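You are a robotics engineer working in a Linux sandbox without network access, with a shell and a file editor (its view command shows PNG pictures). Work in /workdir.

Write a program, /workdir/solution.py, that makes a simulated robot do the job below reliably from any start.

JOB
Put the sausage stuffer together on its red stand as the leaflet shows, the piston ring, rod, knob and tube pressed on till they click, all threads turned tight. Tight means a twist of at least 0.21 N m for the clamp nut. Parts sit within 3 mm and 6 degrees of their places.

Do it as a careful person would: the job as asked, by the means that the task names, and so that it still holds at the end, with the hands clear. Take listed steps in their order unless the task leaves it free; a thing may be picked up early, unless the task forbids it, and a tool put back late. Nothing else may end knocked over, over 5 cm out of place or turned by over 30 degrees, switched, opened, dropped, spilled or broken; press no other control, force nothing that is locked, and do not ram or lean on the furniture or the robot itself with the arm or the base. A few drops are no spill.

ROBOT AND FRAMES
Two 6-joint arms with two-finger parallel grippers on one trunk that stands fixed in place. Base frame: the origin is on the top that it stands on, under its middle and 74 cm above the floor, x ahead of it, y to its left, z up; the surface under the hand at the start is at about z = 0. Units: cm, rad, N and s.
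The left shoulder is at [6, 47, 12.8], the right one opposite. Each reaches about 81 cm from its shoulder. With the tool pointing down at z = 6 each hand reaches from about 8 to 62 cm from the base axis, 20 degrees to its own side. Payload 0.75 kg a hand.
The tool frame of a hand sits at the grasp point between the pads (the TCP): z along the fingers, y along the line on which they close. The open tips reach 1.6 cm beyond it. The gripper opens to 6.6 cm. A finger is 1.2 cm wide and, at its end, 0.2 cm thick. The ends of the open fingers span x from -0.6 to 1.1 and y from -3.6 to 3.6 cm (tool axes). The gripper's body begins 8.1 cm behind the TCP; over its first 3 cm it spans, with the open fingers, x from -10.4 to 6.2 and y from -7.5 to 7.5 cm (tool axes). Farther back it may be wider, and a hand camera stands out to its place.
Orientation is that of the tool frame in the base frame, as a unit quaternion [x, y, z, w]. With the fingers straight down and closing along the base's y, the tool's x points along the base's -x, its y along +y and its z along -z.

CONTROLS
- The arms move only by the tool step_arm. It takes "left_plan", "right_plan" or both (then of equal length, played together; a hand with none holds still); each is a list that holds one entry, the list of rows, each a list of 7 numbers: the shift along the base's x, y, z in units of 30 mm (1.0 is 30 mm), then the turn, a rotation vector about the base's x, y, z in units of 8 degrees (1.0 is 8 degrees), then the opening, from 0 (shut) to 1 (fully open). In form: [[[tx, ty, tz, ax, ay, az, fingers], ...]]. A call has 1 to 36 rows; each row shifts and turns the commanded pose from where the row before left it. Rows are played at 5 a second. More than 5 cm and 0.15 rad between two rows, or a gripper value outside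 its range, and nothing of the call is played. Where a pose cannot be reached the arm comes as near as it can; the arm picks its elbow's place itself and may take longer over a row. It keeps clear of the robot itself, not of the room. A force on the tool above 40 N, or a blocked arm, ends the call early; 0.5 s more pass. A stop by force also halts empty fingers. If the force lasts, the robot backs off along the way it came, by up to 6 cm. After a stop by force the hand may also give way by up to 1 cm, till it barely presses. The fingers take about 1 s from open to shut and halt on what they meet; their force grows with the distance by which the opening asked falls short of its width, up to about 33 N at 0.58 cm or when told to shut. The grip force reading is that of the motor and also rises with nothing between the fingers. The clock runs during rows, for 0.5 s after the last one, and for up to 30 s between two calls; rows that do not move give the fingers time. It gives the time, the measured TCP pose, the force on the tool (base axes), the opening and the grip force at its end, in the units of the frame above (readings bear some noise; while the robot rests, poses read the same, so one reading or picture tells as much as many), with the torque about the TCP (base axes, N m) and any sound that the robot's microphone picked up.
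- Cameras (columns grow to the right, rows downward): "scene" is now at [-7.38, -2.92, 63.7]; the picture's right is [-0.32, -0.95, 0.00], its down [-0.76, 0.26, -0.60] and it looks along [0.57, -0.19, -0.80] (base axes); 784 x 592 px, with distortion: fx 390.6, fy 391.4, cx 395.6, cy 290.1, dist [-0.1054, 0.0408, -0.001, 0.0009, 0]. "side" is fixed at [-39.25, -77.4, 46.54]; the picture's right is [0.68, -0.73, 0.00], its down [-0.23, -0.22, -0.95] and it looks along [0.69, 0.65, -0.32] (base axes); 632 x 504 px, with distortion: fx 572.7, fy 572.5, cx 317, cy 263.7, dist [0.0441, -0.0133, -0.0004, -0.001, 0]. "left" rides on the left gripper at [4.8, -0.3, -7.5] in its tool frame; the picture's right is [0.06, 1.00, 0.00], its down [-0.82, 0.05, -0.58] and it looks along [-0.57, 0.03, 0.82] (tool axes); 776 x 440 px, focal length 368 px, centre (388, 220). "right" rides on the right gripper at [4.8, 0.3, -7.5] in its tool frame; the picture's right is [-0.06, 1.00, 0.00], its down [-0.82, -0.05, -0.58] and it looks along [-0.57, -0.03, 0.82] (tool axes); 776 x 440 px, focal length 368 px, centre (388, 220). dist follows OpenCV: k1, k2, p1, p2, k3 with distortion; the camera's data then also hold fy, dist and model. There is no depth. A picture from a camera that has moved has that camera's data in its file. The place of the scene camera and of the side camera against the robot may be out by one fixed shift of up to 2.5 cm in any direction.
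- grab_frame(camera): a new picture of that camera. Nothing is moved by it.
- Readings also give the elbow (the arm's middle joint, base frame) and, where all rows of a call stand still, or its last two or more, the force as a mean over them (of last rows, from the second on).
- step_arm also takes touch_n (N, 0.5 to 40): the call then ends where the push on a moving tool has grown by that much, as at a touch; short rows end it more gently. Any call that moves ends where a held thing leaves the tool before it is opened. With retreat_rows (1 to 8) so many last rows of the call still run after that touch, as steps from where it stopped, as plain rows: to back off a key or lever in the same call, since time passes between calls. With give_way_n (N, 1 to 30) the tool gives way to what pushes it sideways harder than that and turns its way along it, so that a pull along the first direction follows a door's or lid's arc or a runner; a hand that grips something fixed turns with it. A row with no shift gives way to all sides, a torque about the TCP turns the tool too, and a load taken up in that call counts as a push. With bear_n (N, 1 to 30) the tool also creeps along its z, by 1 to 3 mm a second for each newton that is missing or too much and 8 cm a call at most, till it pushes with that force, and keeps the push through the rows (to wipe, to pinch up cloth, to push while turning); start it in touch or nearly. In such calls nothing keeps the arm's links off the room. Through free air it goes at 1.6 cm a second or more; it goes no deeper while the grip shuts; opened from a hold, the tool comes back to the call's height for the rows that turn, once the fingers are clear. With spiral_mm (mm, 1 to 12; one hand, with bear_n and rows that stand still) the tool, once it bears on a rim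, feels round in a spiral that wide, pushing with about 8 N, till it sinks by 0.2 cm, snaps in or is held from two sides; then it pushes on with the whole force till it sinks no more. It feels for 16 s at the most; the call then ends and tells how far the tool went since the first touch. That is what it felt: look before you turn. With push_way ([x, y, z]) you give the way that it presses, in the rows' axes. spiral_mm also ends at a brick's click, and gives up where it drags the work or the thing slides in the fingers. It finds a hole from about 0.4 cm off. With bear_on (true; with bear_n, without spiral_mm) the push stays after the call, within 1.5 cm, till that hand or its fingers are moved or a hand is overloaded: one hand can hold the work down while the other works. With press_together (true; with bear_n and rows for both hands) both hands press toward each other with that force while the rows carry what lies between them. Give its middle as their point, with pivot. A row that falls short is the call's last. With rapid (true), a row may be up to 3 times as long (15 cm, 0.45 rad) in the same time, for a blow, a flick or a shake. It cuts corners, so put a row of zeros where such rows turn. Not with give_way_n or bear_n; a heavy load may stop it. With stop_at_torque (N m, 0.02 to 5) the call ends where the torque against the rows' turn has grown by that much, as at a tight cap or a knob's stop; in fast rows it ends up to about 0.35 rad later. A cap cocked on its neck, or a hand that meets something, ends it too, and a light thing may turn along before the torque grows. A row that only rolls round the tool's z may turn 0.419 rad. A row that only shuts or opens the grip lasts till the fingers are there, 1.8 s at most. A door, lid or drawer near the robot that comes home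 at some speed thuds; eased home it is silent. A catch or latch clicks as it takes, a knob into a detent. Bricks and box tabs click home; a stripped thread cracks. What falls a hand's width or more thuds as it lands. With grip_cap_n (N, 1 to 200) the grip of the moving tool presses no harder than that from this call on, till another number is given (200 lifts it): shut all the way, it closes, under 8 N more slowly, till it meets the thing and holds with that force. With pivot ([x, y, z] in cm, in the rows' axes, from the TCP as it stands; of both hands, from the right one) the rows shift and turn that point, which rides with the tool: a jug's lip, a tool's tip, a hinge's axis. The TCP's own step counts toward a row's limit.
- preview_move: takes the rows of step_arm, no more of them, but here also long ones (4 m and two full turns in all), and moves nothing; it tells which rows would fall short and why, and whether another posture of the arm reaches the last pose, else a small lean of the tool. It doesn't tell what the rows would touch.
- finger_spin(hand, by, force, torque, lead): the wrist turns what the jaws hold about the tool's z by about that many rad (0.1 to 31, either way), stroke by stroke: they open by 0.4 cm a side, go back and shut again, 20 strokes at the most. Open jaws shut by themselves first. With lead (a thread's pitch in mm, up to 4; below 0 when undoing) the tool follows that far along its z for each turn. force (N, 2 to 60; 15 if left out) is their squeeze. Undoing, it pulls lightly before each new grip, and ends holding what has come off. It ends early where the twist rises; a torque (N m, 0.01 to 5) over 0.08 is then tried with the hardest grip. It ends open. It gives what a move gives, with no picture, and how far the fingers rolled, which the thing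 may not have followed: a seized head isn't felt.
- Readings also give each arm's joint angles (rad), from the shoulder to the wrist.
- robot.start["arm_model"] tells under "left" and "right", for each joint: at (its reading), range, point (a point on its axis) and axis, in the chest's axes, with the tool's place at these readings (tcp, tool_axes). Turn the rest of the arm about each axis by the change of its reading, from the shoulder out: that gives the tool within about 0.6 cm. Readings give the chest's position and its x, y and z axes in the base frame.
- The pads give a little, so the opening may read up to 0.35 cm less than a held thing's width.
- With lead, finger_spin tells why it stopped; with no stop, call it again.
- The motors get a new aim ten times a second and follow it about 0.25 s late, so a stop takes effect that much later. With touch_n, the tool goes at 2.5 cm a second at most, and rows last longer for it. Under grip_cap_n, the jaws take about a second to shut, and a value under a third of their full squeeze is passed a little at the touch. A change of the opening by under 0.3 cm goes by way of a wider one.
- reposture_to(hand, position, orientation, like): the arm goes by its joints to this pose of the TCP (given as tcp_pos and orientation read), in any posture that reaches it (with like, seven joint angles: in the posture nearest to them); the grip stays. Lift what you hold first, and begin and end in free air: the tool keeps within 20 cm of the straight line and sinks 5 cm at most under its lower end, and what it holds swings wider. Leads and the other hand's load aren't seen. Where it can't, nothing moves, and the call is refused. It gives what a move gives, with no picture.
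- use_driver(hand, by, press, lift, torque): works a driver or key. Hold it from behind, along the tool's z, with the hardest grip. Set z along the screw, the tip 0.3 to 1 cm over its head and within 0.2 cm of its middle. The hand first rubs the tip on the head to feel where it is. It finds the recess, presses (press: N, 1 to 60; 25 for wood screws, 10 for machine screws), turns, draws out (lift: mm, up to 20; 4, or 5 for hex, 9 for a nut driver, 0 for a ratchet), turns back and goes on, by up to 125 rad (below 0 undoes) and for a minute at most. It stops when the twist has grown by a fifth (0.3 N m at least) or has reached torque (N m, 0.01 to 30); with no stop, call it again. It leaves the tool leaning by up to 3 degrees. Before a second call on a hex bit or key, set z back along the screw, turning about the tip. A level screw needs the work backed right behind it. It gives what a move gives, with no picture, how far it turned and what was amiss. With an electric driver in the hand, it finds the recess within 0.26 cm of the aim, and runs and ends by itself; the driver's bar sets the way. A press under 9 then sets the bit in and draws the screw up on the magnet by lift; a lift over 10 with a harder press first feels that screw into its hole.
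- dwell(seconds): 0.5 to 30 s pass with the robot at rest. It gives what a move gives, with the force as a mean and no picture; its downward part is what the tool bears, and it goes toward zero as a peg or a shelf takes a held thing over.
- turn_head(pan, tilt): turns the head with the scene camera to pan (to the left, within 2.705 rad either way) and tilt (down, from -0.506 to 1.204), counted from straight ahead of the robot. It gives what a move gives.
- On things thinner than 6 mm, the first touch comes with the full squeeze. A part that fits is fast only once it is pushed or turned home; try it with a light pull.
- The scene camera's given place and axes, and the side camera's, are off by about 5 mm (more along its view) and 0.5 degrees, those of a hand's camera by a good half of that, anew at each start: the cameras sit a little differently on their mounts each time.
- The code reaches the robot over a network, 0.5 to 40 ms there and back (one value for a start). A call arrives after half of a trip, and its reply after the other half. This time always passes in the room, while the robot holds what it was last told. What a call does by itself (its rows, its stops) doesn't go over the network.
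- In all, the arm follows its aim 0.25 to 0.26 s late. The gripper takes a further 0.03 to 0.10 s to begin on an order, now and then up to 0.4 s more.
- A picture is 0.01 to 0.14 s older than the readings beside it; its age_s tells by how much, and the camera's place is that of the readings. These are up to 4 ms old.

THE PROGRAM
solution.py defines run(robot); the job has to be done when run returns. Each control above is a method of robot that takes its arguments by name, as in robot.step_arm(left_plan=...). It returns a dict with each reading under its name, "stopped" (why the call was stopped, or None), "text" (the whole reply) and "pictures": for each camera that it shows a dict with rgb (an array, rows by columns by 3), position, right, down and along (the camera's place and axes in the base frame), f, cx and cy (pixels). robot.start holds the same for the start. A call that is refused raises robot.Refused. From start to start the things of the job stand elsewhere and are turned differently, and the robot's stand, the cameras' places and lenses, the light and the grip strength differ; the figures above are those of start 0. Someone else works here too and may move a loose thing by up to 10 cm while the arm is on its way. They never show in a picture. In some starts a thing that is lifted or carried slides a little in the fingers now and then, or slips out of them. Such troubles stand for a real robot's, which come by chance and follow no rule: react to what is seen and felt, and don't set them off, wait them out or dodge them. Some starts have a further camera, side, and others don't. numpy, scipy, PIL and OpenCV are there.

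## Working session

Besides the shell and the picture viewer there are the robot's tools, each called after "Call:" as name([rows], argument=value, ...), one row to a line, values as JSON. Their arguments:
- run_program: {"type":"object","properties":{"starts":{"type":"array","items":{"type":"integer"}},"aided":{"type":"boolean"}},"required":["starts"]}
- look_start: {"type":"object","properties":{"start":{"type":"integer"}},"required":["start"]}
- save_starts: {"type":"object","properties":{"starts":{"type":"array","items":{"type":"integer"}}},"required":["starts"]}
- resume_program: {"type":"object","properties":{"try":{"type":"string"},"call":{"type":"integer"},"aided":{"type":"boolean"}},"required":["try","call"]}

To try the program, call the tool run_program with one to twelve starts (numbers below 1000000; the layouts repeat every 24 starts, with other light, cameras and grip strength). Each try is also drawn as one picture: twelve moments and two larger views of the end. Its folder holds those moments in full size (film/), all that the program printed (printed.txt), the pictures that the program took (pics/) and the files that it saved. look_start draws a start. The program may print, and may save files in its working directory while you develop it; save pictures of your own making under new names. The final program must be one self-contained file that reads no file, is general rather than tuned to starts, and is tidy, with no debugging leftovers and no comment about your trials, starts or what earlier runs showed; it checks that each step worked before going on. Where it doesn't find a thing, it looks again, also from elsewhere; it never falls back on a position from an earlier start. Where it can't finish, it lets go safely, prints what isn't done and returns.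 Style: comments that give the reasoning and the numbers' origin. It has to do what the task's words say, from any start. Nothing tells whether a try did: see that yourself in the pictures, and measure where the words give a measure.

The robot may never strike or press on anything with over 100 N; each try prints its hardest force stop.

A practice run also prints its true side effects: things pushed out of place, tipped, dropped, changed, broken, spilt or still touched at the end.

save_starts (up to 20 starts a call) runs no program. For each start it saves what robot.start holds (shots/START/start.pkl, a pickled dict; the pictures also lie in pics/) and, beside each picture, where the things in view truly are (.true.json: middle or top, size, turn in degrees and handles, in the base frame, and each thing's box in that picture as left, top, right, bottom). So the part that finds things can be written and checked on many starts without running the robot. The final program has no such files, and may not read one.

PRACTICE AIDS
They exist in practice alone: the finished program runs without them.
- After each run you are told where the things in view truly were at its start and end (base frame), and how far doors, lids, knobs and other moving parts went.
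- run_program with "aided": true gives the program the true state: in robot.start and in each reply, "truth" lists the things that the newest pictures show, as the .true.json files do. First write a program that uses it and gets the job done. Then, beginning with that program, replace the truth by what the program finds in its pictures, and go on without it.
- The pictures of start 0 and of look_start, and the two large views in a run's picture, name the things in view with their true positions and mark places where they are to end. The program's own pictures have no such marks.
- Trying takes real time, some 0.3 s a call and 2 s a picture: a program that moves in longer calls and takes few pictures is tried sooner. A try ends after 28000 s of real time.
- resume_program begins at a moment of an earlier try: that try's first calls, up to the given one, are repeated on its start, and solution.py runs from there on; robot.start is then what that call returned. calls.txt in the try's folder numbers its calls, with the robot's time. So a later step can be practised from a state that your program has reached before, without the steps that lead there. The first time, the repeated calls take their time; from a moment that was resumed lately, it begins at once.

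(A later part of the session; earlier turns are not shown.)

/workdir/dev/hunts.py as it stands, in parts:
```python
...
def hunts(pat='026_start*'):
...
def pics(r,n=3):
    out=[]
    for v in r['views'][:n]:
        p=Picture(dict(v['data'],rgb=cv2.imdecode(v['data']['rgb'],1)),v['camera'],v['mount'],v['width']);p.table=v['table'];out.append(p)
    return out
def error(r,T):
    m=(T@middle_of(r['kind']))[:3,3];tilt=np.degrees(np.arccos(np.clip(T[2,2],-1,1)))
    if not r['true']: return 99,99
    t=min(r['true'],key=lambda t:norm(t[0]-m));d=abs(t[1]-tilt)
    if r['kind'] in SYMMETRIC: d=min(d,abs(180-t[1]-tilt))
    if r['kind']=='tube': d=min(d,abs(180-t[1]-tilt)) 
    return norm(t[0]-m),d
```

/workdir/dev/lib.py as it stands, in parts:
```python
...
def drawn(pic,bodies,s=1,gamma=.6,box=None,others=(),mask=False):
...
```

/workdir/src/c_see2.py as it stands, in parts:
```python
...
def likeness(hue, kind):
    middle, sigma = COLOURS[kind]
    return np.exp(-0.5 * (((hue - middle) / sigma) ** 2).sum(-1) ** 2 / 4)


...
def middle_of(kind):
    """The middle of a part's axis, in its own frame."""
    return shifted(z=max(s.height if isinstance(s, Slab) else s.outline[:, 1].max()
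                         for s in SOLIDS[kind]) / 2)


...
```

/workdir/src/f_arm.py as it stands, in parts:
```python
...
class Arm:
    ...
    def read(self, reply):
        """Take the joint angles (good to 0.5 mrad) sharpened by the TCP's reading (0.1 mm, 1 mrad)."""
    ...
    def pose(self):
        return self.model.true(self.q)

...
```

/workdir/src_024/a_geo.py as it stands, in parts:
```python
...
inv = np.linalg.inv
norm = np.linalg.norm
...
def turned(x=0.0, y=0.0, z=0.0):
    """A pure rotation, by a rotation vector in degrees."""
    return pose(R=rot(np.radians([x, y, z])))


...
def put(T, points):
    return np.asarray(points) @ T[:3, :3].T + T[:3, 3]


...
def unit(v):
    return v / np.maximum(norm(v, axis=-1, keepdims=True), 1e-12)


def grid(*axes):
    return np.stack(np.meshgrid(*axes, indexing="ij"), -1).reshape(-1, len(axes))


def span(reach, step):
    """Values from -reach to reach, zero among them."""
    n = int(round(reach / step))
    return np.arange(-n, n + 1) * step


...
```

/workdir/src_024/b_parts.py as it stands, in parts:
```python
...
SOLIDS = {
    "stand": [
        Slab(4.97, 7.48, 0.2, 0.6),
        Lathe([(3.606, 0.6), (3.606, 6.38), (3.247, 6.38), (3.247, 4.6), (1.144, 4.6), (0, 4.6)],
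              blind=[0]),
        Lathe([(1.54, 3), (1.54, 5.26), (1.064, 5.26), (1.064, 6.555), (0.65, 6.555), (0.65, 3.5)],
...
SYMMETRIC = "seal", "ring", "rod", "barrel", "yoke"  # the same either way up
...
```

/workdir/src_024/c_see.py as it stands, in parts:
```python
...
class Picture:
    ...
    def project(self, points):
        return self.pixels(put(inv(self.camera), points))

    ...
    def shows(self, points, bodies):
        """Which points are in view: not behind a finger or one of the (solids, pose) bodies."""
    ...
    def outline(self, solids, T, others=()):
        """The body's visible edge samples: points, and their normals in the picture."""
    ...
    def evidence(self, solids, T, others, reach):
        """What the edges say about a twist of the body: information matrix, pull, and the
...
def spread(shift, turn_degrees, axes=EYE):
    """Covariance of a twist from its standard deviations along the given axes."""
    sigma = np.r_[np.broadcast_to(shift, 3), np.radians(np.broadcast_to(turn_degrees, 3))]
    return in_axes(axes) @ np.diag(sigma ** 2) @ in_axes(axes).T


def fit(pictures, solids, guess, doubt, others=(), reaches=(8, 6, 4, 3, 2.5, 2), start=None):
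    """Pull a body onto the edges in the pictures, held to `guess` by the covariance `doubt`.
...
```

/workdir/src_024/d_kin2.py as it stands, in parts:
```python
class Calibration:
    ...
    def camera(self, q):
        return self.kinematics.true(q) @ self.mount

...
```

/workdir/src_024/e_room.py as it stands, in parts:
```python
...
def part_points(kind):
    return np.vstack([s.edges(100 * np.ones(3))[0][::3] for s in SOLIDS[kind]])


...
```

View /workdir/v/a.png

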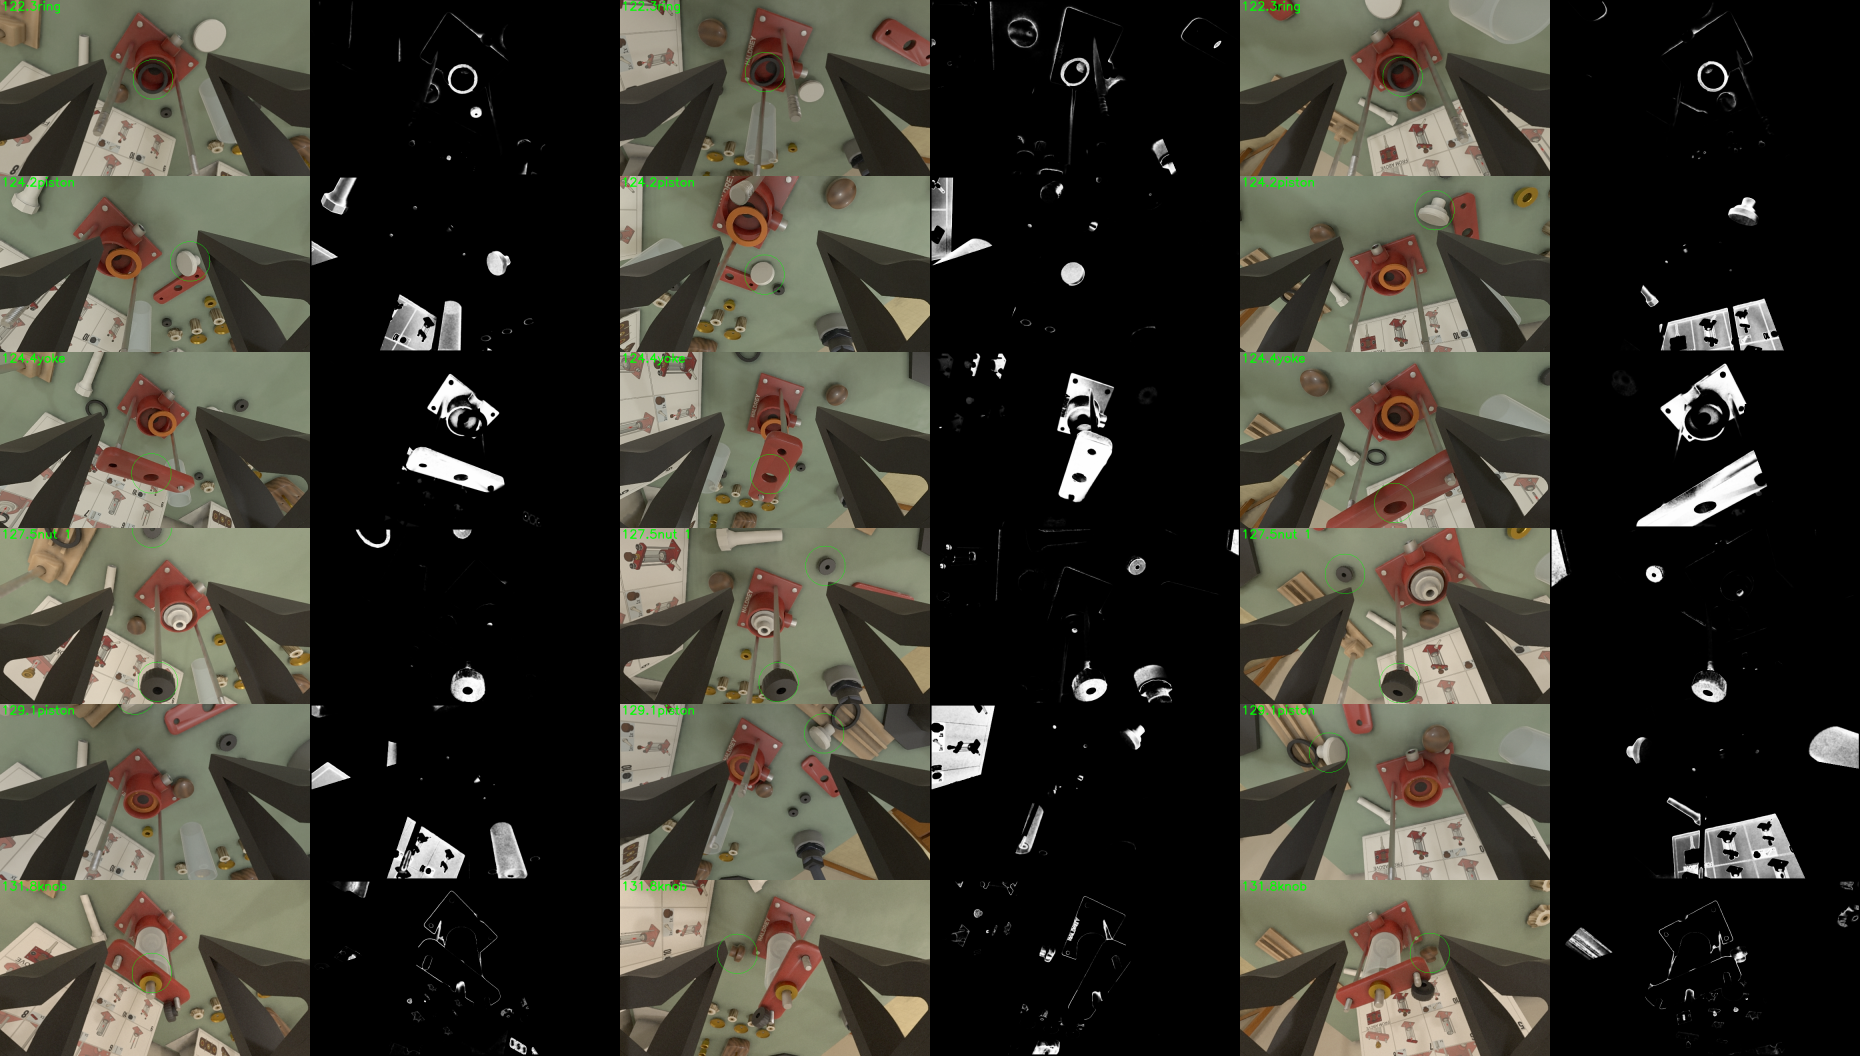

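```bash
cd /workdir && cat > dev/anyhow.py <<'E'
def search_anyhow(pictures, kind, places, others, count=8):
    """Candidates for a part in any pose, its middle near one of `places`, as `search` gives them.
    Many random poses climb, each by itself, to where the part's colour is on it and not round it."""
    dice, n = np.random.default_rng(0), 500
    body = put(inv(middle_of(kind)), part_points(kind))
    body = dice.choice(body, 50, replace=False)
    probes = np.vstack([body, body * (1 + 0.8 / np.abs(body).max(0))])
    maps = [cv2.GaussianBlur(likeness(p.hue - p.table, kind), (0, 0), 2) * p.open for p in pictures]

    def colour(middles, turns, probes):
        points = middles[:, None] + probes @ turns.transpose(0, 2, 1)
        return sum(p.read(like, p.project(points)) for p, like in zip(pictures, maps)) / len(pictures)

    def contrast(middles, turns):
        on, off = colour(middles, turns, probes).reshape(-1, 2, 50).mean(2).T
        return on - 0.8 * off

    turns = Ro.random(len(places), random_state=0).as_matrix()
    s = contrast(places, turns) 
    i = np.argsort(-s)[:n]
    middles, turns, score = places[i], turns[i], s[i]
    for size in np.geomspace(1, 0.15, 80):
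        m = middles + dice.normal(0, 0.6 * size, (n, 3)) * (dice.random((n, 1)) < 0.7)
        t = Ro.from_rotvec(dice.normal(0, 0.6 * size, (n, 3)) * (dice.random((n, 1)) < 0.7)).as_matrix() @ turns
        s = contrast(m, t)
        better = s > score
        middles[better], turns[better], score[better] = m[better], t[better], s[better]
    ranked = []
    for _ in range(count):
        k = score.argmax()
        if score[k] < 0.03: break
        T, c = pose(middles[k], turns[k]) @ inv(middle_of(kind)), score[k]
        axis = 0 if kind == "yoke" else 2
        score[(norm(middles - middles[k], axis=1) < 1.5) & (turns[:, :, axis] @ turns[k, :, axis] > 0.85)] = 0
        clear = [p for p in pictures if p.shows(middles[None, k], others)[0]]
        if len(clear) > 1:
            T = fit(clear, SOLIDS[kind], T, spread(0.4, 10), others, (12, 8, 6, 4, 3, 2))[0]
            share = np.mean([p.evidence(SOLIDS[kind], T, others, 2)[2] for p in clear])
            ranked.append((share * np.sqrt(c), T, share, c))
    return sorted(ranked, key=lambda f: -f[0])
E
cat > /tmp/t4.py <<'E'
exec(open('/workdir/dev/hunts.py').read());exec(open('/workdir/dev/anyhow.py').read())
want=sys.argv[1].split(',') if len(sys.argv)>1 else None
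for r in hunts():
    if want and r['id'] not in want: continue
    if not r['true'] or len(r['views'])<2: continue
    P=pics(r);t0=time.time()
    x,y=r['seen'];c=r['stand'][:3,3]
    places=np.vstack([grid(x+span(16,.7),y+span(16,.7),[.7,1.5,2.5,3.5]),grid(c[0]+span(3,.7),c[1]+span(7,.7),np.arange(4,24,.7))])
    out=search_anyhow(P,r['kind'],places,r['others'])
    s=f"{r['id']} {r['name']} d{min(norm(t[0][:2]-r['seen']) for t in r['true']):.0f} z{r['true'][0][0][2]} t{r['true'][0][1]} {time.time()-t0:.0f}s "
    for m,T,sh,co in out[:3]:
        e=error(r,T);s+=f"| {m:.2f} s{sh:.2f} c{co:.2f} "+("OK" if e[0]<1 and e[1]<10 else f"e{e[0]:.0f} {e[1]:.0f}°")
    print(s,flush=True)
E
python /tmp/t4.py 122.3,124.1,124.2,124.4,127.5,129.1,131.8,131.7,129.3,130.3,126.2,125.3,125.5,123.1,123.3,124.6,121.6
```

```text
121.6 knob d0 z22.5 t0 1s | 0.21 s0.39 c0.29 e1 177°| 0.15 s0.29 c0.27 e0 127°| 0.14 s0.26 c0.28 e0 122°
122.3 ring d1 z6.1 t151 1s | 0.52 s0.88 c0.35 OK| 0.52 s0.87 c0.36 OK| 0.29 s0.49 c0.34 e0 17°
123.1 piston d0 z6.8 t0 2s | 0.22 s0.44 c0.26 e1 22°| 0.22 s0.43 c0.26 e18 46°| 0.19 s0.35 c0.29 e18 55°
123.3 yoke d0 z21.4 t0 1s | 0.29 s0.45 c0.42 e20 79°| 0.27 s0.41 c0.43 e20 80°| 0.21 s0.32 c0.42 e19 54°
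124.1 seal d2 z6.7 t180 1s | 0.15 s0.35 c0.18 e6 65°| 0.15 s0.34 c0.19 e7 64°| 0.13 s0.30 c0.19 e5 60°
124.2 piston d9 z1.8 t121 1s | 0.47 s0.78 c0.37 OK| 0.33 s0.54 c0.37 e1 30°| 0.29 s0.49 c0.35 e0 23°
124.4 yoke d0 z20.5 t13 2s | 0.21 s0.30 c0.50 e1 37°| 0.20 s0.28 c0.49 e4 37°| 0.15 s0.21 c0.50 e2 23°
124.6 nut 1 d0 z20.3 t0 1s | 0.18 s0.30 c0.37 e1 90°| 0.17 s0.28 c0.38 e1 130°| 0.17 s0.27 c0.39 e1 154°
125.3 yoke d14 z2.0 t90 1s | 0.18 s0.30 c0.37 e11 16°| 0.18 s0.29 c0.37 e10 10°| 0.15 s0.25 c0.35 e10 8°
125.5 nut 1 d1 z18.4 t180 1s | 0.26 s0.47 c0.31 e22 95°| 0.22 s0.36 c0.36 e0 42°| 0.21 s0.37 c0.31 e0 139°
126.2 piston d1 z1.7 t0 1s | 0.45 s0.69 c0.42 e3 138°| 0.44 s0.70 c0.39 e2 139°| 0.36 s0.56 c0.41 OK
127.5 nut 1 d0 z20.9 t15 1s | 0.18 s0.28 c0.42 e1 126°| 0.18 s0.28 c0.42 e0 110°| 0.17 s0.26 c0.45 e0 96°
129.1 piston d12 z2.3 t105 2s | 0.10 s0.21 c0.22 e25 93°| 0.10 s0.20 c0.22 e24 7°| 0.10 s0.20 c0.22 e24 54°
129.3 yoke d11 z3.3 t23 2s | 0.46 s0.68 c0.45 OK| 0.39 s0.59 c0.43 OK| 0.29 s0.43 c0.45 e3 48°
130.3 ring d1 z1.6 t21 2s | 0.63 s0.86 c0.54 OK| 0.62 s0.86 c0.53 OK| 0.48 s0.68 c0.49 OK
131.7 nut 2 d1 z20.2 t90 2s | 0.40 s0.69 c0.33 OK| 0.20 s0.36 c0.32 e1 65°| 0.18 s0.30 c0.36 e1 33°
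131.8 knob d9 z2.2 t97 1s | 0.17 s0.44 c0.16 e1 25°| 0.16 s0.40 c0.16 OK| 0.15 s0.37 c0.15 OK
```

```bash
cd /workdir && cat > dev/anyhow.py <<'E'
def search_anyhow(pictures, kind, places, others, count=20, n=400, its=60):
    dice = np.random.default_rng(0)
    body = dice.choice(put(inv(middle_of(kind)), part_points(kind)), 60, replace=False)
    body -= 0.12 * unit(body)
    ways = np.array([(np.cos(a), np.sin(a)) for a in np.arange(12) * np.pi / 6])
    maps = [cv2.GaussianBlur(likeness(p.hue - p.table, kind), (0, 0), 1.5) * p.open for p in pictures]

    def contrast(middles, turns):
        points, total = middles[:, None] + body @ turns.transpose(0, 2, 1), 0
        for p, like in zip(pictures, maps):
            on = p.project(points)
            off = np.take_along_axis(on, (on @ ways.T).argmax(1)[..., None], 1) + 7 * ways
            total += np.maximum(p.read(like, on).mean(1) - 1.3 * p.read(like, off).mean(1), 0) ** 0.7
        return (total / len(pictures)) ** (1 / 0.7)

    turns = Ro.random(len(places), random_state=0).as_matrix()
    s = contrast(places, turns) 
    i = np.argsort(-s)[:n]
    middles, turns, score = places[i], turns[i], s[i]
    for size in np.geomspace(1, 0.1, its):
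        m = middles + dice.normal(0, 0.6 * size, (n, 3)) * (dice.random((n, 1)) < 0.7)
        t = Ro.from_rotvec(dice.normal(0, 0.6 * size, (n, 3)) * (dice.random((n, 1)) < 0.7)).as_matrix() @ turns
        s = contrast(m, t)
        better = s > score
        middles[better], turns[better], score[better] = m[better], t[better], s[better]
    ranked = []
    for _ in range(count):
        k = score.argmax()
        if score[k] < 0.03: break
        T, c = pose(middles[k], turns[k]) @ inv(middle_of(kind)), score[k]
        alike = np.abs(turns[:, :, 2] @ turns[k, :, 2]) if kind in SYMMETRIC else turns[:, :, 2] @ turns[k, :, 2]
        score[(norm(middles - middles[k], axis=1) < 1.5) & (alike > 0.9)] = 0
        clear = [p for p in pictures if p.shows(middles[None, k], others)[0]]
        if len(clear) > 1:
            T = fit(clear, SOLIDS[kind], T, spread(0.4, 10), others, (12, 8, 6, 4, 3, 2))[0]
            share = np.mean([p.evidence(SOLIDS[kind], T, others, 2)[2] for p in clear])
            ranked.append((share * np.sqrt(c), T, share, c))
    return sorted(ranked, key=lambda f: -f[0])
E
python /tmp/t4.py 122.3,124.1,124.2,124.4,127.5,129.1,131.8,131.7,129.3,130.3,126.2,125.3,125.5,123.1,123.3,124.6,121.6
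```

```text
121.6 knob d0 z22.5 t0 2s | 0.23 s0.37 c0.39 e1 176°| 0.17 s0.29 c0.34 e1 82°| 0.16 s0.26 c0.38 e1 97°
122.3 ring d1 z6.1 t151 2s | 0.58 s0.85 c0.47 OK| 0.23 s0.40 c0.32 OK| 0.20 s0.42 c0.24 e1 29°
123.1 piston d0 z6.8 t0 2s | 0.36 s0.56 c0.41 e2 162°| 0.31 s0.48 c0.43 e1 37°| 0.31 s0.48 c0.41 e1 118°
123.3 yoke d0 z21.4 t0 2s | 0.21 s0.29 c0.54 e21 83°| 0.19 s0.28 c0.44 e18 74°| 0.17 s0.25 c0.47 e2 85°
124.1 seal d2 z6.7 t180 2s | 0.38 s0.83 c0.21 OK| 0.22 s0.52 c0.18 e1 36°| 0.18 s0.44 c0.17 e1 19°
124.2 piston d9 z1.8 t121 3s | 0.64 s0.79 c0.65 OK| 0.40 s0.51 c0.61 e2 31°| 0.34 s0.43 c0.62 e1 34°
124.4 yoke d0 z20.5 t13 2s | 0.25 s0.36 c0.48 e16 49°| 0.25 s0.34 c0.52 e1 72°| 0.24 s0.32 c0.54 e17 47°Traceback (most recent call last):
  File "/tmp/t4.py", line 9, in <module>
    out=search_anyhow(P,r['kind'],places,r['others'])
  File "<string>", line 3, in search_anyhow
  File "numpy/random/_generator.pyx", line 920, in numpy.random._generator.Generator.choice
ValueError: Cannot take a larger sample than population when replace is False
```

```bash
cd /workdir && cat > dev/anyhow.py <<'E'
def search_anyhow(pictures, kind, places, others, count=5, n=120, its=50, fits=20, rs=0.25):
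    dice = np.random.default_rng(0)
    body = dice.permutation(put(inv(middle_of(kind)), part_points(kind)))[:60]
    body -= 0.12 * unit(body)
    ways = np.array([(np.cos(a), np.sin(a)) for a in np.arange(12) * np.pi / 6])
    maps = [cv2.GaussianBlur(likeness(p.hue - p.table, kind), (0, 0), 1.5) * p.open for p in pictures]

    def contrast(middles, turns):
        points, total = middles[:, None] + body @ turns.transpose(0, 2, 1), 0
        for p, like in zip(pictures, maps):
            on = p.project(points)
            off = np.take_along_axis(on, (on @ ways.T).argmax(1)[..., None], 1) + 7 * ways
            total += np.maximum(p.read(like, on).mean(1) - 1.3 * p.read(like, off).mean(1), 0) ** 0.7
        return (total / len(pictures)) ** (1 / 0.7)

    first = contrast(places, Ro.random(len(places), random_state=0).as_matrix())
    ranked = []
    for _ in range(count):
        place = places[first.argmax()]
        first[norm(places - place, axis=1) < 4] = 0
        middles, turns = np.tile(place, (n, 1)), Ro.random(n, random_state=1).as_matrix()
        score = contrast(middles, turns)
        for size in np.geomspace(1, 0.15, its):
            m = middles + dice.normal(0, 0.6 * size, (n, 3)) * (dice.random((n, 1)) < 0.7)
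            t = Ro.from_rotvec(dice.normal(0, rs * size, (n, 3)) * (dice.random((n, 1)) < 0.7)).as_matrix() @ turns
            s = contrast(m, t)
            better = s > score
            middles[better], turns[better], score[better] = m[better], t[better], s[better]
        top = score.max()
        for _ in range(fits):
            k = score.argmax()
            if score[k] < max(0.05, 0.5 * top): break
            T, c = pose(middles[k], turns[k]) @ inv(middle_of(kind)), score[k]
            alike = np.abs(turns[:, :, 2] @ turns[k, :, 2]) if kind in SYMMETRIC else turns[:, :, 2] @ turns[k, :, 2]
            score[(norm(middles - middles[k], axis=1) < 1) & (alike > 0.95)] = 0
            clear = [p for p in pictures if p.shows(middles[None, k], others)[0]]
            if len(clear) > 1:
                reaches = np.array([14, 10, 7, 5, 3, 2]) 
                T = fit(clear, SOLIDS[kind], T, spread(0.4, 10), others, reaches)[0]
                share = np.mean([p.evidence(SOLIDS[kind], T, others, 2)[2] for p in clear])
                M = T @ middle_of(kind); c = contrast(M[None, :3, 3], M[None, :3, :3])[0]
                ranked.append((share * np.sqrt(c), T, share, c))
    return sorted(ranked, key=lambda f: -f[0])
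E
python /tmp/t4.py 122.3,124.1,124.2,124.4,127.5,129.1,131.8,131.7,129.3,130.3,126.2,125.3,125.5,123.1,123.3,124.6,121.6
```

```text
121.6 knob d0 z22.5 t0 7s | 0.20 s0.33 c0.37 e0 83°| 0.19 s0.34 c0.32 e0 158°| 0.18 s0.35 c0.26 e1 58°
122.3 ring d1 z6.1 t151 5s | 0.59 s0.87 c0.45 OK| 0.44 s0.65 c0.45 OK| 0.37 s0.64 c0.34 OK
123.1 piston d0 z6.8 t0 8s | 0.56 s0.85 c0.43 OK| 0.31 s0.49 c0.39 e1 31°| 0.30 s0.46 c0.41 e1 32°
123.3 yoke d0 z21.4 t0 9s | 0.20 s0.28 c0.52 e1 48°| 0.18 s0.27 c0.43 e2 38°| 0.17 s0.28 c0.36 e4 37°
124.1 seal d2 z6.7 t180 6s | 0.37 s0.83 c0.19 OK| 0.36 s0.83 c0.19 OK| 0.20 s0.48 c0.17 e0 26°
124.2 piston d9 z1.8 t121 7s | 0.62 s0.77 c0.64 OK| 0.49 s0.62 c0.63 OK| 0.32 s0.40 c0.64 e1 23°
124.4 yoke d0 z20.5 t13 9s | 0.29 s0.45 c0.43 e17 51°| 0.20 s0.27 c0.54 e18 59°| 0.20 s0.30 c0.43 e18 46°
124.6 nut 1 d0 z20.3 t0 5s | 0.22 s0.29 c0.55 e1 143°| 0.21 s0.30 c0.50 e1 140°| 0.20 s0.28 c0.51 e1 137°
125.3 yoke d14 z2.0 t90 6s | 0.23 s0.35 c0.42 e14 51°| 0.18 s0.30 c0.37 e13 10°| 0.17 s0.29 c0.35 e16 17°
125.5 nut 1 d1 z18.4 t180 4s | 0.37 s0.59 c0.40 e1 179°| 0.29 s0.54 c0.29 e23 142°| 0.27 s0.53 c0.27 e23 71°
126.2 piston d1 z1.7 t0 5s | 0.54 s0.64 c0.72 e2 126°| 0.49 s0.64 c0.59 e3 147°| 0.45 s0.55 c0.67 e2 160°
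127.5 nut 1 d0 z20.9 t15 7s | 0.38 s0.54 c0.50 e0 34°| 0.38 s0.53 c0.50 e1 150°| 0.37 s0.52 c0.51 e1 153°
129.1 piston d12 z2.3 t105 8s | 0.39 s0.73 c0.29 OK| 0.21 s0.43 c0.24 OK| 0.19 s0.42 c0.21 e0 12°
129.3 yoke d11 z3.3 t23 9s | 0.26 s0.34 c0.58 e5 23°| 0.22 s0.40 c0.31 e14 14°| 0.22 s0.34 c0.41 e4 26°
130.3 ring d1 z1.6 t21 7s | 0.70 s0.87 c0.66 OK| 0.69 s0.86 c0.64 OK| 0.54 s0.68 c0.63 OK
131.7 nut 2 d1 z20.2 t90 5s | 0.46 s0.71 c0.43 OK| 0.33 s0.50 c0.43 OK| 0.28 s0.42 c0.43 e0 42°
131.8 knob d9 z2.2 t97 4s | 0.19 s0.52 c0.14 e1 5°| 0.17 s0.36 c0.22 e1 0°| 0.16 s0.37 c0.20 e3 41°
```

```bash
cd /workdir && cat > /tmp/t5.py <<'E'
exec(open('/workdir/dev/hunts.py').read());exec(open('/workdir/dev/anyhow.py').read())
want=sys.argv[1].split(',');ims=[]
for r in hunts():
    if r['id'] not in want: continue
    P=pics(r);x,y=r['seen'];c=r['stand'][:3,3]
    places=np.vstack([grid(x+span(16,.7),y+span(16,.7),[.7,1.5,2.5,3.5]),grid(c[0]+span(3,.7),c[1]+span(7,.7),np.arange(4,24,.7))])
    out=search_anyhow(P,r['kind'],places,r['others'])
    T=out[0][1]
    for p in (P+P)[:3]:
        u=p.project(r['true'][0][0])
        im=drawn(p,[(SOLIDS[r['kind']],T)],1,box=(int(u[0]),int(u[1]),110,90),others=r['others'])
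        cv2.putText(im,r['id']+r['name'],(3,14),0,.5,(0,255,0),1);ims.append(im)
c=6;ims+=[ims[0]*0]*(-len(ims)%c)
cv2.imwrite('/workdir/v/a.png',np.vstack([np.hstack(ims[i:i+c]) for i in range(0,len(ims),c)]))
E
python /tmp/t5.py 121.6,124.6,126.2,127.5,125.5,125.3,131.8
```

```text
(no output)
```

View /workdir/v/a.png

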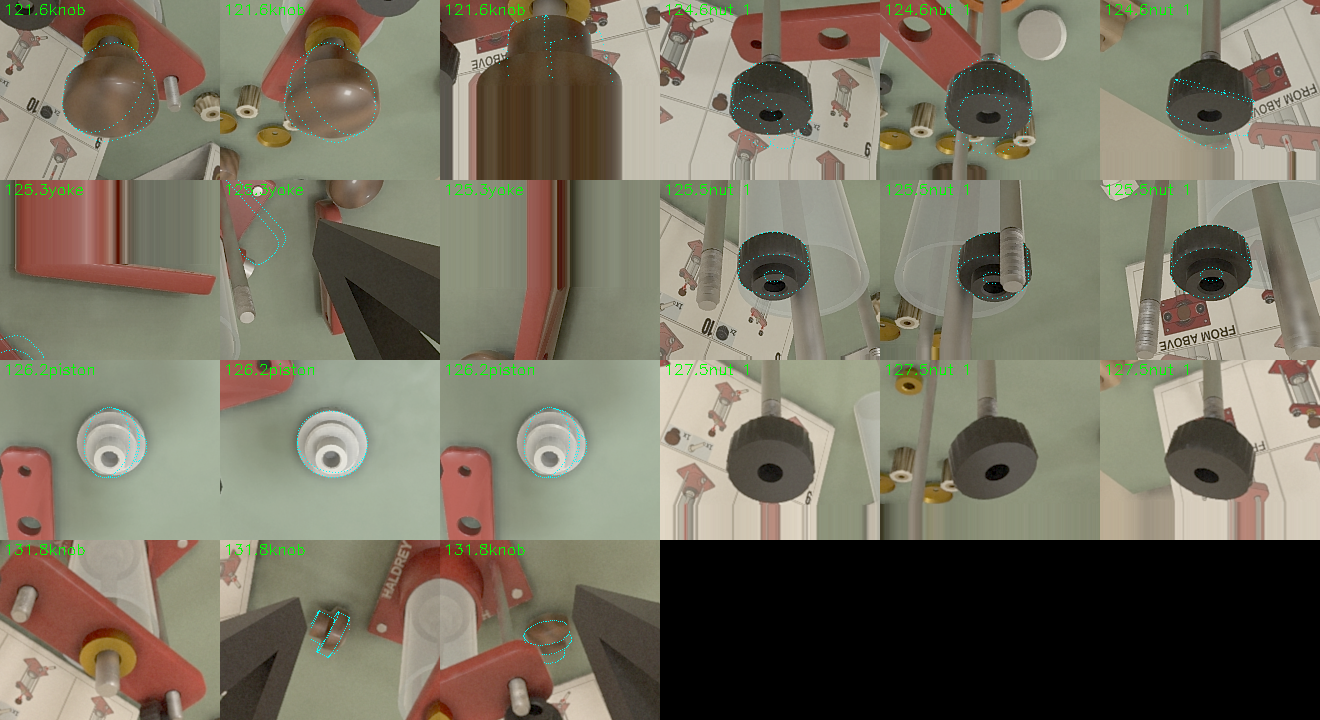

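```bash
cd /workdir && cat > dev/anyhow.py <<'E'
def search_anyhow(pictures, kind, places, others, count=4):
    dice, middle, solids = np.random.default_rng(0), middle_of(kind), SOLIDS[kind]
    body = dice.permutation(put(inv(middle), part_points(kind)))[:60]
    body -= 0.12 * unit(body)
    ways = np.array([(np.cos(a), np.sin(a)) for a in np.arange(12) * np.pi / 6])
    maps = [cv2.GaussianBlur(likeness(p.hue - p.table, kind), (0, 0), 1.5) * p.open for p in pictures]
    if kind == "yoke":
        turns = [turned(z=h) @ turned(y=t) for h in range(0, 180, 12) for t in (-30, -15, 0, 15, 30)]
    else:
        turns = [turned(z=h) @ turned(y=t) for t in np.arange(0, 91 if kind in SYMMETRIC else 181, 22.5)
             for h in np.arange(0, 360, 25 / max(np.sin(np.radians(t)), 0.01))]
    turns = np.array(turns)[:, :3, :3]

    def contrast(middles, turns):
        points, total = middles[:, None] + body @ turns.transpose(0, 2, 1), 0
        for p, like in zip(pictures, maps):
            on = p.project(points)
            off = np.take_along_axis(on, (on @ ways.T).argmax(1)[..., None], 1) + 7 * ways
            total += np.maximum(p.read(like, on).mean(1) - 1.3 * p.read(like, off).mean(1), 0) ** 0.7
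        return (total / len(pictures)) ** (1 / 0.7)

    first, ranked = contrast(places, dice.choice(turns, len(places))), []
    for _ in range(count):
        middles = np.tile(places[first.argmax()], (len(turns), 1))
        first[norm(places - middles[0], axis=1) < 4] = 0
        score = contrast(middles, turns)
        for size in np.geomspace(0.8, 0.08, 60):
            m = middles + dice.normal(0, size, middles.shape)
            s = contrast(m, turns)
            middles[s > score], score = m[s > score], np.maximum(s, score)
        clear = [p for p in pictures if p.shows(middles[None, score.argmax()], others)[0]]
        if len(clear) < 2 or score.max() < 0.08: continue
        fits = [(*fit(clear, solids, pose(m, R) @ inv(middle), spread(0.4, 10), (), (12, 8, 5, 3))[:2], s) for m, R, s in zip(middles, turns, score) if s > 0.4 * score.max()]
        for T, _, c in sorted(fits, key=lambda f: -f[1])[:6]:
            T = fit(clear, solids, T, spread(0.4, 10), others, (6, 4, 3, 2))[0]
            share = np.mean([fit([p], solids, T, spread(0.1, 1), others, (5, 3, 2, 2))[1] for p in clear])
            M = T @ middle; c = contrast(M[None, :3, 3], M[None, :3, :3])[0]
            ranked.append((share * np.sqrt(c), T, share, c))
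    return sorted(ranked, key=lambda f: -f[0])
E
python /tmp/t4.py 122.3,124.1,124.2,124.4,127.5,129.1,131.8,131.7,129.3,130.3,126.2,125.3,125.5,123.1,123.3,124.6,121.6
```

```text
121.6 knob d0 z22.5 t0 4s | 0.26 s0.51 c0.27 e0 19°| 0.26 s0.44 c0.36 e1 179°| 0.24 s0.43 c0.30 e1 108°
122.3 ring d1 z6.1 t151 4s | 0.49 s0.74 c0.44 OK| 0.28 s0.50 c0.30 OK| 0.24 s0.51 c0.22 e1 12°
123.1 piston d0 z6.8 t0 9s | 0.55 s0.85 c0.42 OK| 0.55 s0.85 c0.42 OK| 0.49 s0.90 c0.29 e2 178°
123.3 yoke d0 z21.4 t0 8s | 0.22 s0.36 c0.35 e5 31°| 0.20 s0.40 c0.25 e2 2°| 0.20 s0.30 c0.44 e2 16°
124.1 seal d2 z6.7 t180 5s | 0.37 s0.85 c0.19 OK| 0.34 s0.81 c0.17 OK| 0.25 s0.62 c0.16 e0 13°
124.2 piston d9 z1.8 t121 8s | 0.55 s0.69 c0.63 OK| 0.51 s0.65 c0.63 e1 15°| 0.44 s0.57 c0.59 e1 24°
124.4 yoke d0 z20.5 t13 12s | 0.23 s0.41 c0.33 e2 3°| 0.16 s0.25 c0.41 e4 17°| 0.15 s0.25 c0.35 e3 17°
124.6 nut 1 d0 z20.3 t0 7s | 0.38 s0.51 c0.55 e1 179°| 0.20 s0.42 c0.22 e24 57°| 0.19 s0.32 c0.35 e0 64°
125.3 yoke d14 z2.0 t90 4s | 0.14 s0.30 c0.21 e14 57°| 0.08 s0.18 c0.19 e13 61°| 0.08 s0.19 c0.16 e13 73°
125.5 nut 1 d1 z18.4 t180 4s | 0.45 s0.67 c0.45 OK| 0.25 s0.42 c0.36 e0 42°| 0.21 s0.41 c0.28 e0 117°
126.2 piston d1 z1.7 t0 4s | 0.71 s0.88 c0.65 e2 179°| 0.71 s0.88 c0.65 e2 179°| 0.66 s0.84 c0.62 OK
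127.5 nut 1 d0 z20.9 t15 6s | 0.65 s0.92 c0.50 OK| 0.63 s0.93 c0.46 OK| 0.63 s0.91 c0.48 OK
129.1 piston d12 z2.3 t105 9s | 0.25 s0.51 c0.25 OK| 0.23 s0.50 c0.22 e0 10°| 0.20 s0.47 c0.18 e25 13°
129.3 yoke d11 z3.3 t23 9s | 0.70 s0.97 c0.52 OK| 0.70 s0.97 c0.52 OK| 0.33 s0.49 c0.45 OK
130.3 ring d1 z1.6 t21 5s | 0.71 s0.87 c0.66 OK| 0.69 s0.86 c0.64 OK| 0.60 s0.76 c0.62 OK
131.7 nut 2 d1 z20.2 t90 5s | 0.49 s0.75 c0.42 OK| 0.48 s0.74 c0.42 OK| 0.34 s0.52 c0.44 OK
131.8 knob d9 z2.2 t97 3s | 0.32 s0.76 c0.18 OK| 0.26 s0.58 c0.19 e1 36°| 0.23 s0.54 c0.18 e1 33°
```

```bash
cd /workdir && python - <<'E'
s=open('dev/anyhow.py').read()
a=s.index("        fits = [(*fit(clear")
s=s[:a]+'''        reach = 330 / np.mean([norm(p.camera[:3, 3] - middles[0]) for p in clear])
        fits = [fit(clear, solids, pose(m, R) @ inv(middle), spread(0.4, 10), (), np.geomspace(reach, 3, 5))[:2] for m, R, s in zip(middles, turns, score) if s > 0.4 * score.max()]
        best=[]
        for T, _ in sorted(fits, key=lambda f: -f[1])[:8]:
            T = fit(clear, solids, T, spread(0.4, 10), others, (6, 4, 3, 2))[0]
            shares = np.array([fit([p], solids, T, spread(0.1, 1), others, (5, 3, 2, 2))[1] for p in clear])
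            counts = [len(p.outline(solids, T, others)[0]) for p in clear]
            if put(T @ middle, body)[:, 2].min() > -0.4:
                best.append(((shares - 0.35) @ counts, shares.mean(), T))
        if best:
            _, share, T = max(best, key=lambda f: f[0])
            M = T @ middle; c = contrast(M[None, :3, 3], M[None, :3, :3])[0]
            ranked.append((share * np.sqrt(c), T, share, c))
    return sorted(ranked, key=lambda f: -f[0])
'''
open('dev/anyhow.py','w').write(s)
E
(python /tmp/t4.py > /tmp/o1.txt 2>&1 &) ; sleep 560; cut -c1-110 /tmp/o1.txt | sed 's/ [0-9]*s |/ |/'
```

```text
120.1 knob d28 z2.0 t61 | 0.12 s0.41 c0.09 e32 26°| 0.08 s0.40 c0.04 e33 28°| 0.08 s0.40 c0.04 e35 28°
120.2 knob d2 z2.0 t61 | 0.64 s0.86 c0.56 OK| 0.64 s0.85 c0.56 OK
120.3 knob d0 z2.0 t61 | 0.59 s0.83 c0.50 OK
120.4 tube d4 z1.2 t96 | 0.25 s0.40 c0.40 e14 49°| 0.23 s0.34 c0.45 e6 5°| 0.21 s0.38 c0.32 e12 22°
121.1 yoke d11 z0.6 t180 | 0.14 s0.42 c0.11 e2 7°
121.2 bush d6 z1.0 t0 | 0.72 s0.93 c0.60 OK| 0.72 s0.93 c0.60 OK
121.3 bush d0 z18.7 t0 1s 
121.4 nut 1 d0 z0.8 t180 | 0.47 s0.72 c0.42 OK| 0.26 s0.33 c0.63 e1 158°| 0.23 s0.35 c0.44 e0 68°
121.5 nut 2 d12 z0.8 t180 | 0.09 s0.30 c0.09 e10 77°| 0.09 s0.27 c0.10 e12 73°
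121.6 knob d0 z22.5 t0 | 0.47 s0.80 c0.35 OK| 0.23 s0.43 c0.30 e1 108°| 0.09 s0.45 c0.04 e21 101°
121.7 tube d6 z1.2 t95 | 0.80 s0.95 c0.71 OK| 0.79 s0.94 c0.71 OK| 0.30 s0.46 c0.43 e1 14°
122.2 piston d3 z1.7 t180 | 0.76 s0.91 c0.70 OK| 0.09 s0.31 c0.08 e19 87°
122.3 ring d1 z6.1 t151 | 0.57 s0.85 c0.45 OK| 0.28 s0.51 c0.32 OK| 0.21 s0.46 c0.22 OK
122.4 yoke d4 z0.6 t180 | 0.68 s0.81 c0.70 OK| 0.13 s0.29 c0.21 e10 27°| 0.10 s0.22 c0.18 e14 31°
122.5 bush d6 z1.0 t0 | 0.70 s0.90 c0.61 OK| 0.19 s0.41 c0.21 e22 39°| 0.15 s0.35 c0.19 e19 134°
122.7 nut 2 d21 z0.8 t0 | 0.13 s0.33 c0.14 e28 52°| 0.12 s0.45 c0.07 e25 91°| 0.11 s0.47 c0.06 e28 92°
122.8 knob d0 z1.7 t0 | 0.61 s0.91 c0.45 e0 19°| 0.11 s0.32 c0.11 e10 91°| 0.10 s0.32 c0.10 e17 66°
122.9 tube d20 z1.2 t95 | 0.10 s0.34 c0.09 e29 41°| 0.09 s0.26 c0.13 e27 15°| 0.09 s0.20 c0.21 e34 4°
123.1 piston d0 z6.8 t0 | 0.55 s0.84 c0.42 OK| 0.55 s0.84 c0.42 OK| 0.11 s0.42 c0.07 e19 150°
123.2 ring d1 z2.1 t0 | 0.77 s0.93 c0.68 OK| 0.22 s0.36 c0.38 e1 66°| 0.21 s0.38 c0.30 e2 89°
123.3 yoke d0 z21.4 t0 | 0.23 s0.46 c0.26 e2 1°| 0.22 s0.37 c0.35 e5 31°| 0.12 s0.28 c0.19 e18 19°
124.1 seal d2 z6.7 t180 | 0.37 s0.84 c0.19 OK| 0.35 s0.85 c0.18 OK| 0.15 s0.45 c0.10 e2 60°
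124.2 piston d9 z1.8 t121 | 0.64 s0.80 c0.64 OK| 0.13 s0.28 c0.22 e21 17°| 0.04 s0.28 c0.02 e20 32°
124.3 ring d7 z0.4 t180 | 0.72 s0.95 c0.56 OK
124.4 yoke d0 z20.5 t13 | 0.24 s0.43 c0.32 e2 2°| 0.20 s0.35 c0.32 e1 8°| 0.14 s0.26 c0.28 e3 15°
124.5 bush d0 z1.0 t0 | 0.71 s0.93 c0.59 OK| 0.40 s0.57 c0.50 e14 128°| 0.27 s0.42 c0.42 e15 138°
124.6 nut 1 d0 z20.3 t0 | 0.47 s0.77 c0.37 OK| 0.11 s0.39 c0.09 e23 69°| 0.09 s0.34 c0.07 e6 28°
124.7 nut 2 d0 z20.3 t0 | 0.65 s0.86 c0.58 OK| 0.32 s0.68 c0.22 OK| 0.14 s0.46 c0.10 e21 41°
124.8 knob d0 z1.7 t0 | 0.77 s0.94 c0.66 OK| 0.16 s0.48 c0.11 e23 50°| 0.15 s0.47 c0.10 e14 90°
124.9 tube d5 z1.2 t95 | 0.80 s0.93 c0.74 OK| 0.25 s0.38 c0.43 e4 42°| 0.17 s0.26 c0.43 e16 39°
125.1 piston d1 z1.7 t0 | 0.68 s0.85 c0.64 OK| 0.43 s0.51 c0.70 e1 17°
125.2 ring d1 z0.4 t0 | 0.76 s0.94 c0.64 OK| 0.75 s0.93 c0.64 OK| 0.27 s0.39 c0.48 e2 39°
125.3 yoke d14 z2.0 t90 | 0.14 s0.31 c0.21 e14 56°
125.4 bush d0 z1.0 t0 | 0.70 s0.89 c0.62 OK| 0.12 s0.38 c0.10 e6 77°| 0.07 s0.30 c0.05 e13 40°
125.5 nut 1 d1 z18.4 t180 | 0.45 s0.67 c0.45 OK| 0.05 s0.24 c0.04 e8 143°
125.6 nut 2 d13 z0.8 t0 | 0.56 s0.96 c0.34 OK| 0.56 s0.97 c0.34 OK| 0.28 s0.59 c0.23 e1 162°
125.7 knob d0 z1.7 t0 | 0.75 s0.96 c0.62 OK| 0.10 s0.32 c0.10 e20 72°| 0.06 s0.23 c0.07 e15 91°
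125.8 tube d7 z1.2 t95 | 0.76 s0.92 c0.67 OK| 0.75 s0.91 c0.67 OK| 0.73 s0.90 c0.66 OK
126.1 seal d7 z0.3 t180 | 0.62 s0.92 c0.46 OK| 0.62 s0.92 c0.46 OK| 0.18 s0.34 c0.29 e2 35°
126.10 knob d0 z23.0 t19 | 0.34 s0.65 c0.28 OK| 0.22 s0.38 c0.32 e0 64°| 0.11 s0.34 c0.10 e7 115°
126.11 knob d30 z22.5 t0 | 0.17 s0.43 c0.15 e32 32°| 0.11 s0.36 c0.09 e34 113°| 0.10 s0.30 c0.11 e35 116°
126.12 tube d4 z4.1 t57 | 0.57 s0.95 c0.37 OK| 0.19 s0.32 c0.35 e5 22°| 0.17 s0.35 c0.24 e7 17°
126.2 piston d1 z1.7 t0 | 0.66 s0.84 c0.62 OK| 0.50 s0.64 c0.63 OK| 0.39 s0.53 c0.56 e1 14°
126.3 ring d13 z0.9 t169 1s 
126.4 ring d0 z0.9 t169 | 0.61 s0.90 c0.46 OK| 0.21 s0.43 c0.25 e2 54°| 0.14 s0.34 c0.18 e11 54°
126.5 yoke d14 z0.6 t0 | 0.39 s0.64 c0.37 e2 7°| 0.16 s0.27 c0.35 e2 8°
126.6 bush d24 z1.2 t64 1s 
126.7 bush d0 z1.2 t64 | 0.74 s0.94 c0.62 OK| 0.74 s0.94 c0.62 OK
126.8 nut 1 d0 z0.8 t0 | 0.75 s0.93 c0.66 OK| 0.13 s0.53 c0.06 e11 62°
126.9 nut 2 d8 z0.8 t0 | 0.75 s0.97 c0.61 OK
127.1 piston d0 z6.8 t0 | 0.61 s0.86 c0.51 OK| 0.45 s0.65 c0.47 e2 139°| 0.17 s0.42 c0.17 e24 165°
127.2 ring d0 z2.1 t0 | 0.73 s0.88 c0.70 OK| 0.20 s0.37 c0.29 e1 68°| 0.17 s0.37 c0.20 e2 89°
127.3 yoke d22 z0.6 t0 | 0.11 s0.31 c0.12 e22 7°
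127.4 bush d9 z1.0 t0 | 0.74 s0.93 c0.65 e0 11°
127.5 nut 1 d0 z20.9 t15 | 0.66 s0.93 c0.50 OK| 0.27 s0.39 c0.48 e1 113°| 0.26 s0.33 c0.59 e1 117°
127.6 nut 2 d5 z20.9 t15 | 0.76 s0.94 c0.65 OK| 0.14 s0.34 c0.16 e17 96°| 0.12 s0.48 c0.06 e13 78°
127.7 knob d0 z10.1 t0 | 0.75 s0.88 c0.71 OK| 0.71 s0.85 c0.70 OK| 0.55 s0.69 c0.64 e0 30°
127.8 tube d7 z1.2 t95 | 0.73 s0.93 c0.62 OK| 0.25 s0.43 c0.34 e4 41°| 0.12 s0.34 c0.12 e20 19°
128.1 knob d0 z1.7 t0 | 0.80 s0.94 c0.73 OK| 0.13 s0.43 c0.09 e12 106°
128.2 tube d8 z1.2 t95 | 0.70 s0.90 c0.61 OK| 0.70 s0.90 c0.61 OK| 0.15 s0.32 c0.22 e6 3°
129.1 piston d12 z2.3 t105 | 0.24 s0.50 c0.22 e0 10°| 0.16 s0.43 c0.14 e26 20°| 0.08 s0.29 c0.08 e22 8°
129.2 ring d0 z5.5 t0 | 0.51 s0.82 c0.39 OK| 0.51 s0.82 c0.39 OK| 0.26 s0.61 c0.18 e1 32°
129.3 yoke d11 z3.3 t23 | 0.70 s0.97 c0.52 OK| 0.19 s0.39 c0.25 e3 6°| 0.06 s0.15 c0.18 e12 9°
129.4 bush d0 z1.0 t0 | 0.75 s0.90 c0.69 OK
129.5 nut 1 d0 z0.8 t0 | 0.76 s0.92 c0.69 e5 1°| 0.74 s0.92 c0.66 OK| 0.15 s0.44 c0.11 e19 78°
129.6 nut 2 d11 z0.8 t180 | 0.62 s0.96 c0.41 OK| 0.16 s0.50 c0.11 e18 72°
129.7 knob d0 z6.3 t0 | 0.67 s0.85 c0.62 OK| 0.64 s0.83 c0.60 OK| 0.60 s0.77 c0.61 e0 11°
129.8 tube d6 z1.2 t95 | 0.75 s0.92 c0.67 OK| 0.13 s0.32 c0.17 e5 10°| 0.11 s0.27 c0.17 e19 1°
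130.1 seal d2 z0.3 t0 | 0.61 s0.91 c0.44 OK| 0.60 s0.91 c0.44 OK| 0.07 s0.16 c0.17 e5 69°
130.2 piston d0 z6.8 t0 | 0.54 s0.86 c0.39 OK| 0.14 s0.30 c0.22 e16 110°| 0.09 s0.22 c0.15 e13 141°
130.3 ring d1 z1.6 t21 | 0.71 s0.87 c0.66 OK| 0.36 s0.50 c0.53 e0 14°| 0.20 s0.38 c0.28 e1 21°
130.4 yoke d19 z0.6 t0 | 0.15 s0.26 c0.33 e20 8°
130.5 bush d0 z9.5 t0 | 0.77 s0.98 c0.61 OK| 0.77 s0.97 c0.62 OK| 0.19 s0.49 c0.15 e4 61°
130.6 nut 1 d6 z0.8 t0 | 0.82 s0.97 c0.72 e12 2°| 0.81 s0.96 c0.71 e12 1°| 0.79 s0.97 c0.67 OK
130.7 nut 2 d0 z0.8 t0 | 0.80 s0.97 c0.68 OK| 0.61 s0.99 c0.37 OK| 0.12 s0.35 c0.13 e9 93°
130.8 knob d4 z2.0 t61 | 0.61 s0.87 c0.49 OK| 0.12 s0.40 c0.10 e10 7°| 0.08 s0.31 c0.07 e12 69°
130.9 tube d2 z1.2 t95 | 0.22 s0.34 c0.41 e15 25°| 0.21 s0.32 c0.44 e16 21°| 0.18 s0.31 c0.34 e13 21°
131.1 seal d2 z0.3 t0 | 0.57 s0.91 c0.40 OK| 0.17 s0.32 c0.27 e3 39°| 0.15 s0.31 c0.23 e5 84°
131.2 piston d3 z1.7 t0 | 0.51 s0.86 c0.35 OK| 0.25 s0.43 c0.32 e11 112°| 0.15 s0.27 c0.31 e10 113°
131.3 ring d1 z2.1 t0 | 0.73 s0.86 c0.73 OK| 0.38 s0.54 c0.49 e1 48°| 0.24 s0.40 c0.35 e2 70°
131.4 yoke d1 z0.6 t0 | 0.32 s0.51 c0.39 e2 10°| 0.18 s0.31 c0.36 OK
131.5 bush d27 z1.2 t64 1s 
131.6 nut 1 d27 z0.8 t180 | 0.75 s0.93 c0.65 e16 179°
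131.7 nut 2 d1 z20.2 t90 | 0.49 s0.76 c0.42 OK| 0.28 s0.49 c0.33 OK| 0.12 s0.36 c0.10 e5 51°
131.8 knob d9 z2.2 t97 | 0.32 s0.75 c0.18 OK| 0.10 s0.42 c0.06 e14 9°
131.9 tube d7 z1.8 t98 | 0.20 s0.41 c0.22 e19 7°| 0.19 s0.30 c0.39 e25 21°| 0.16 s0.24 c0.45 e17 5°
```

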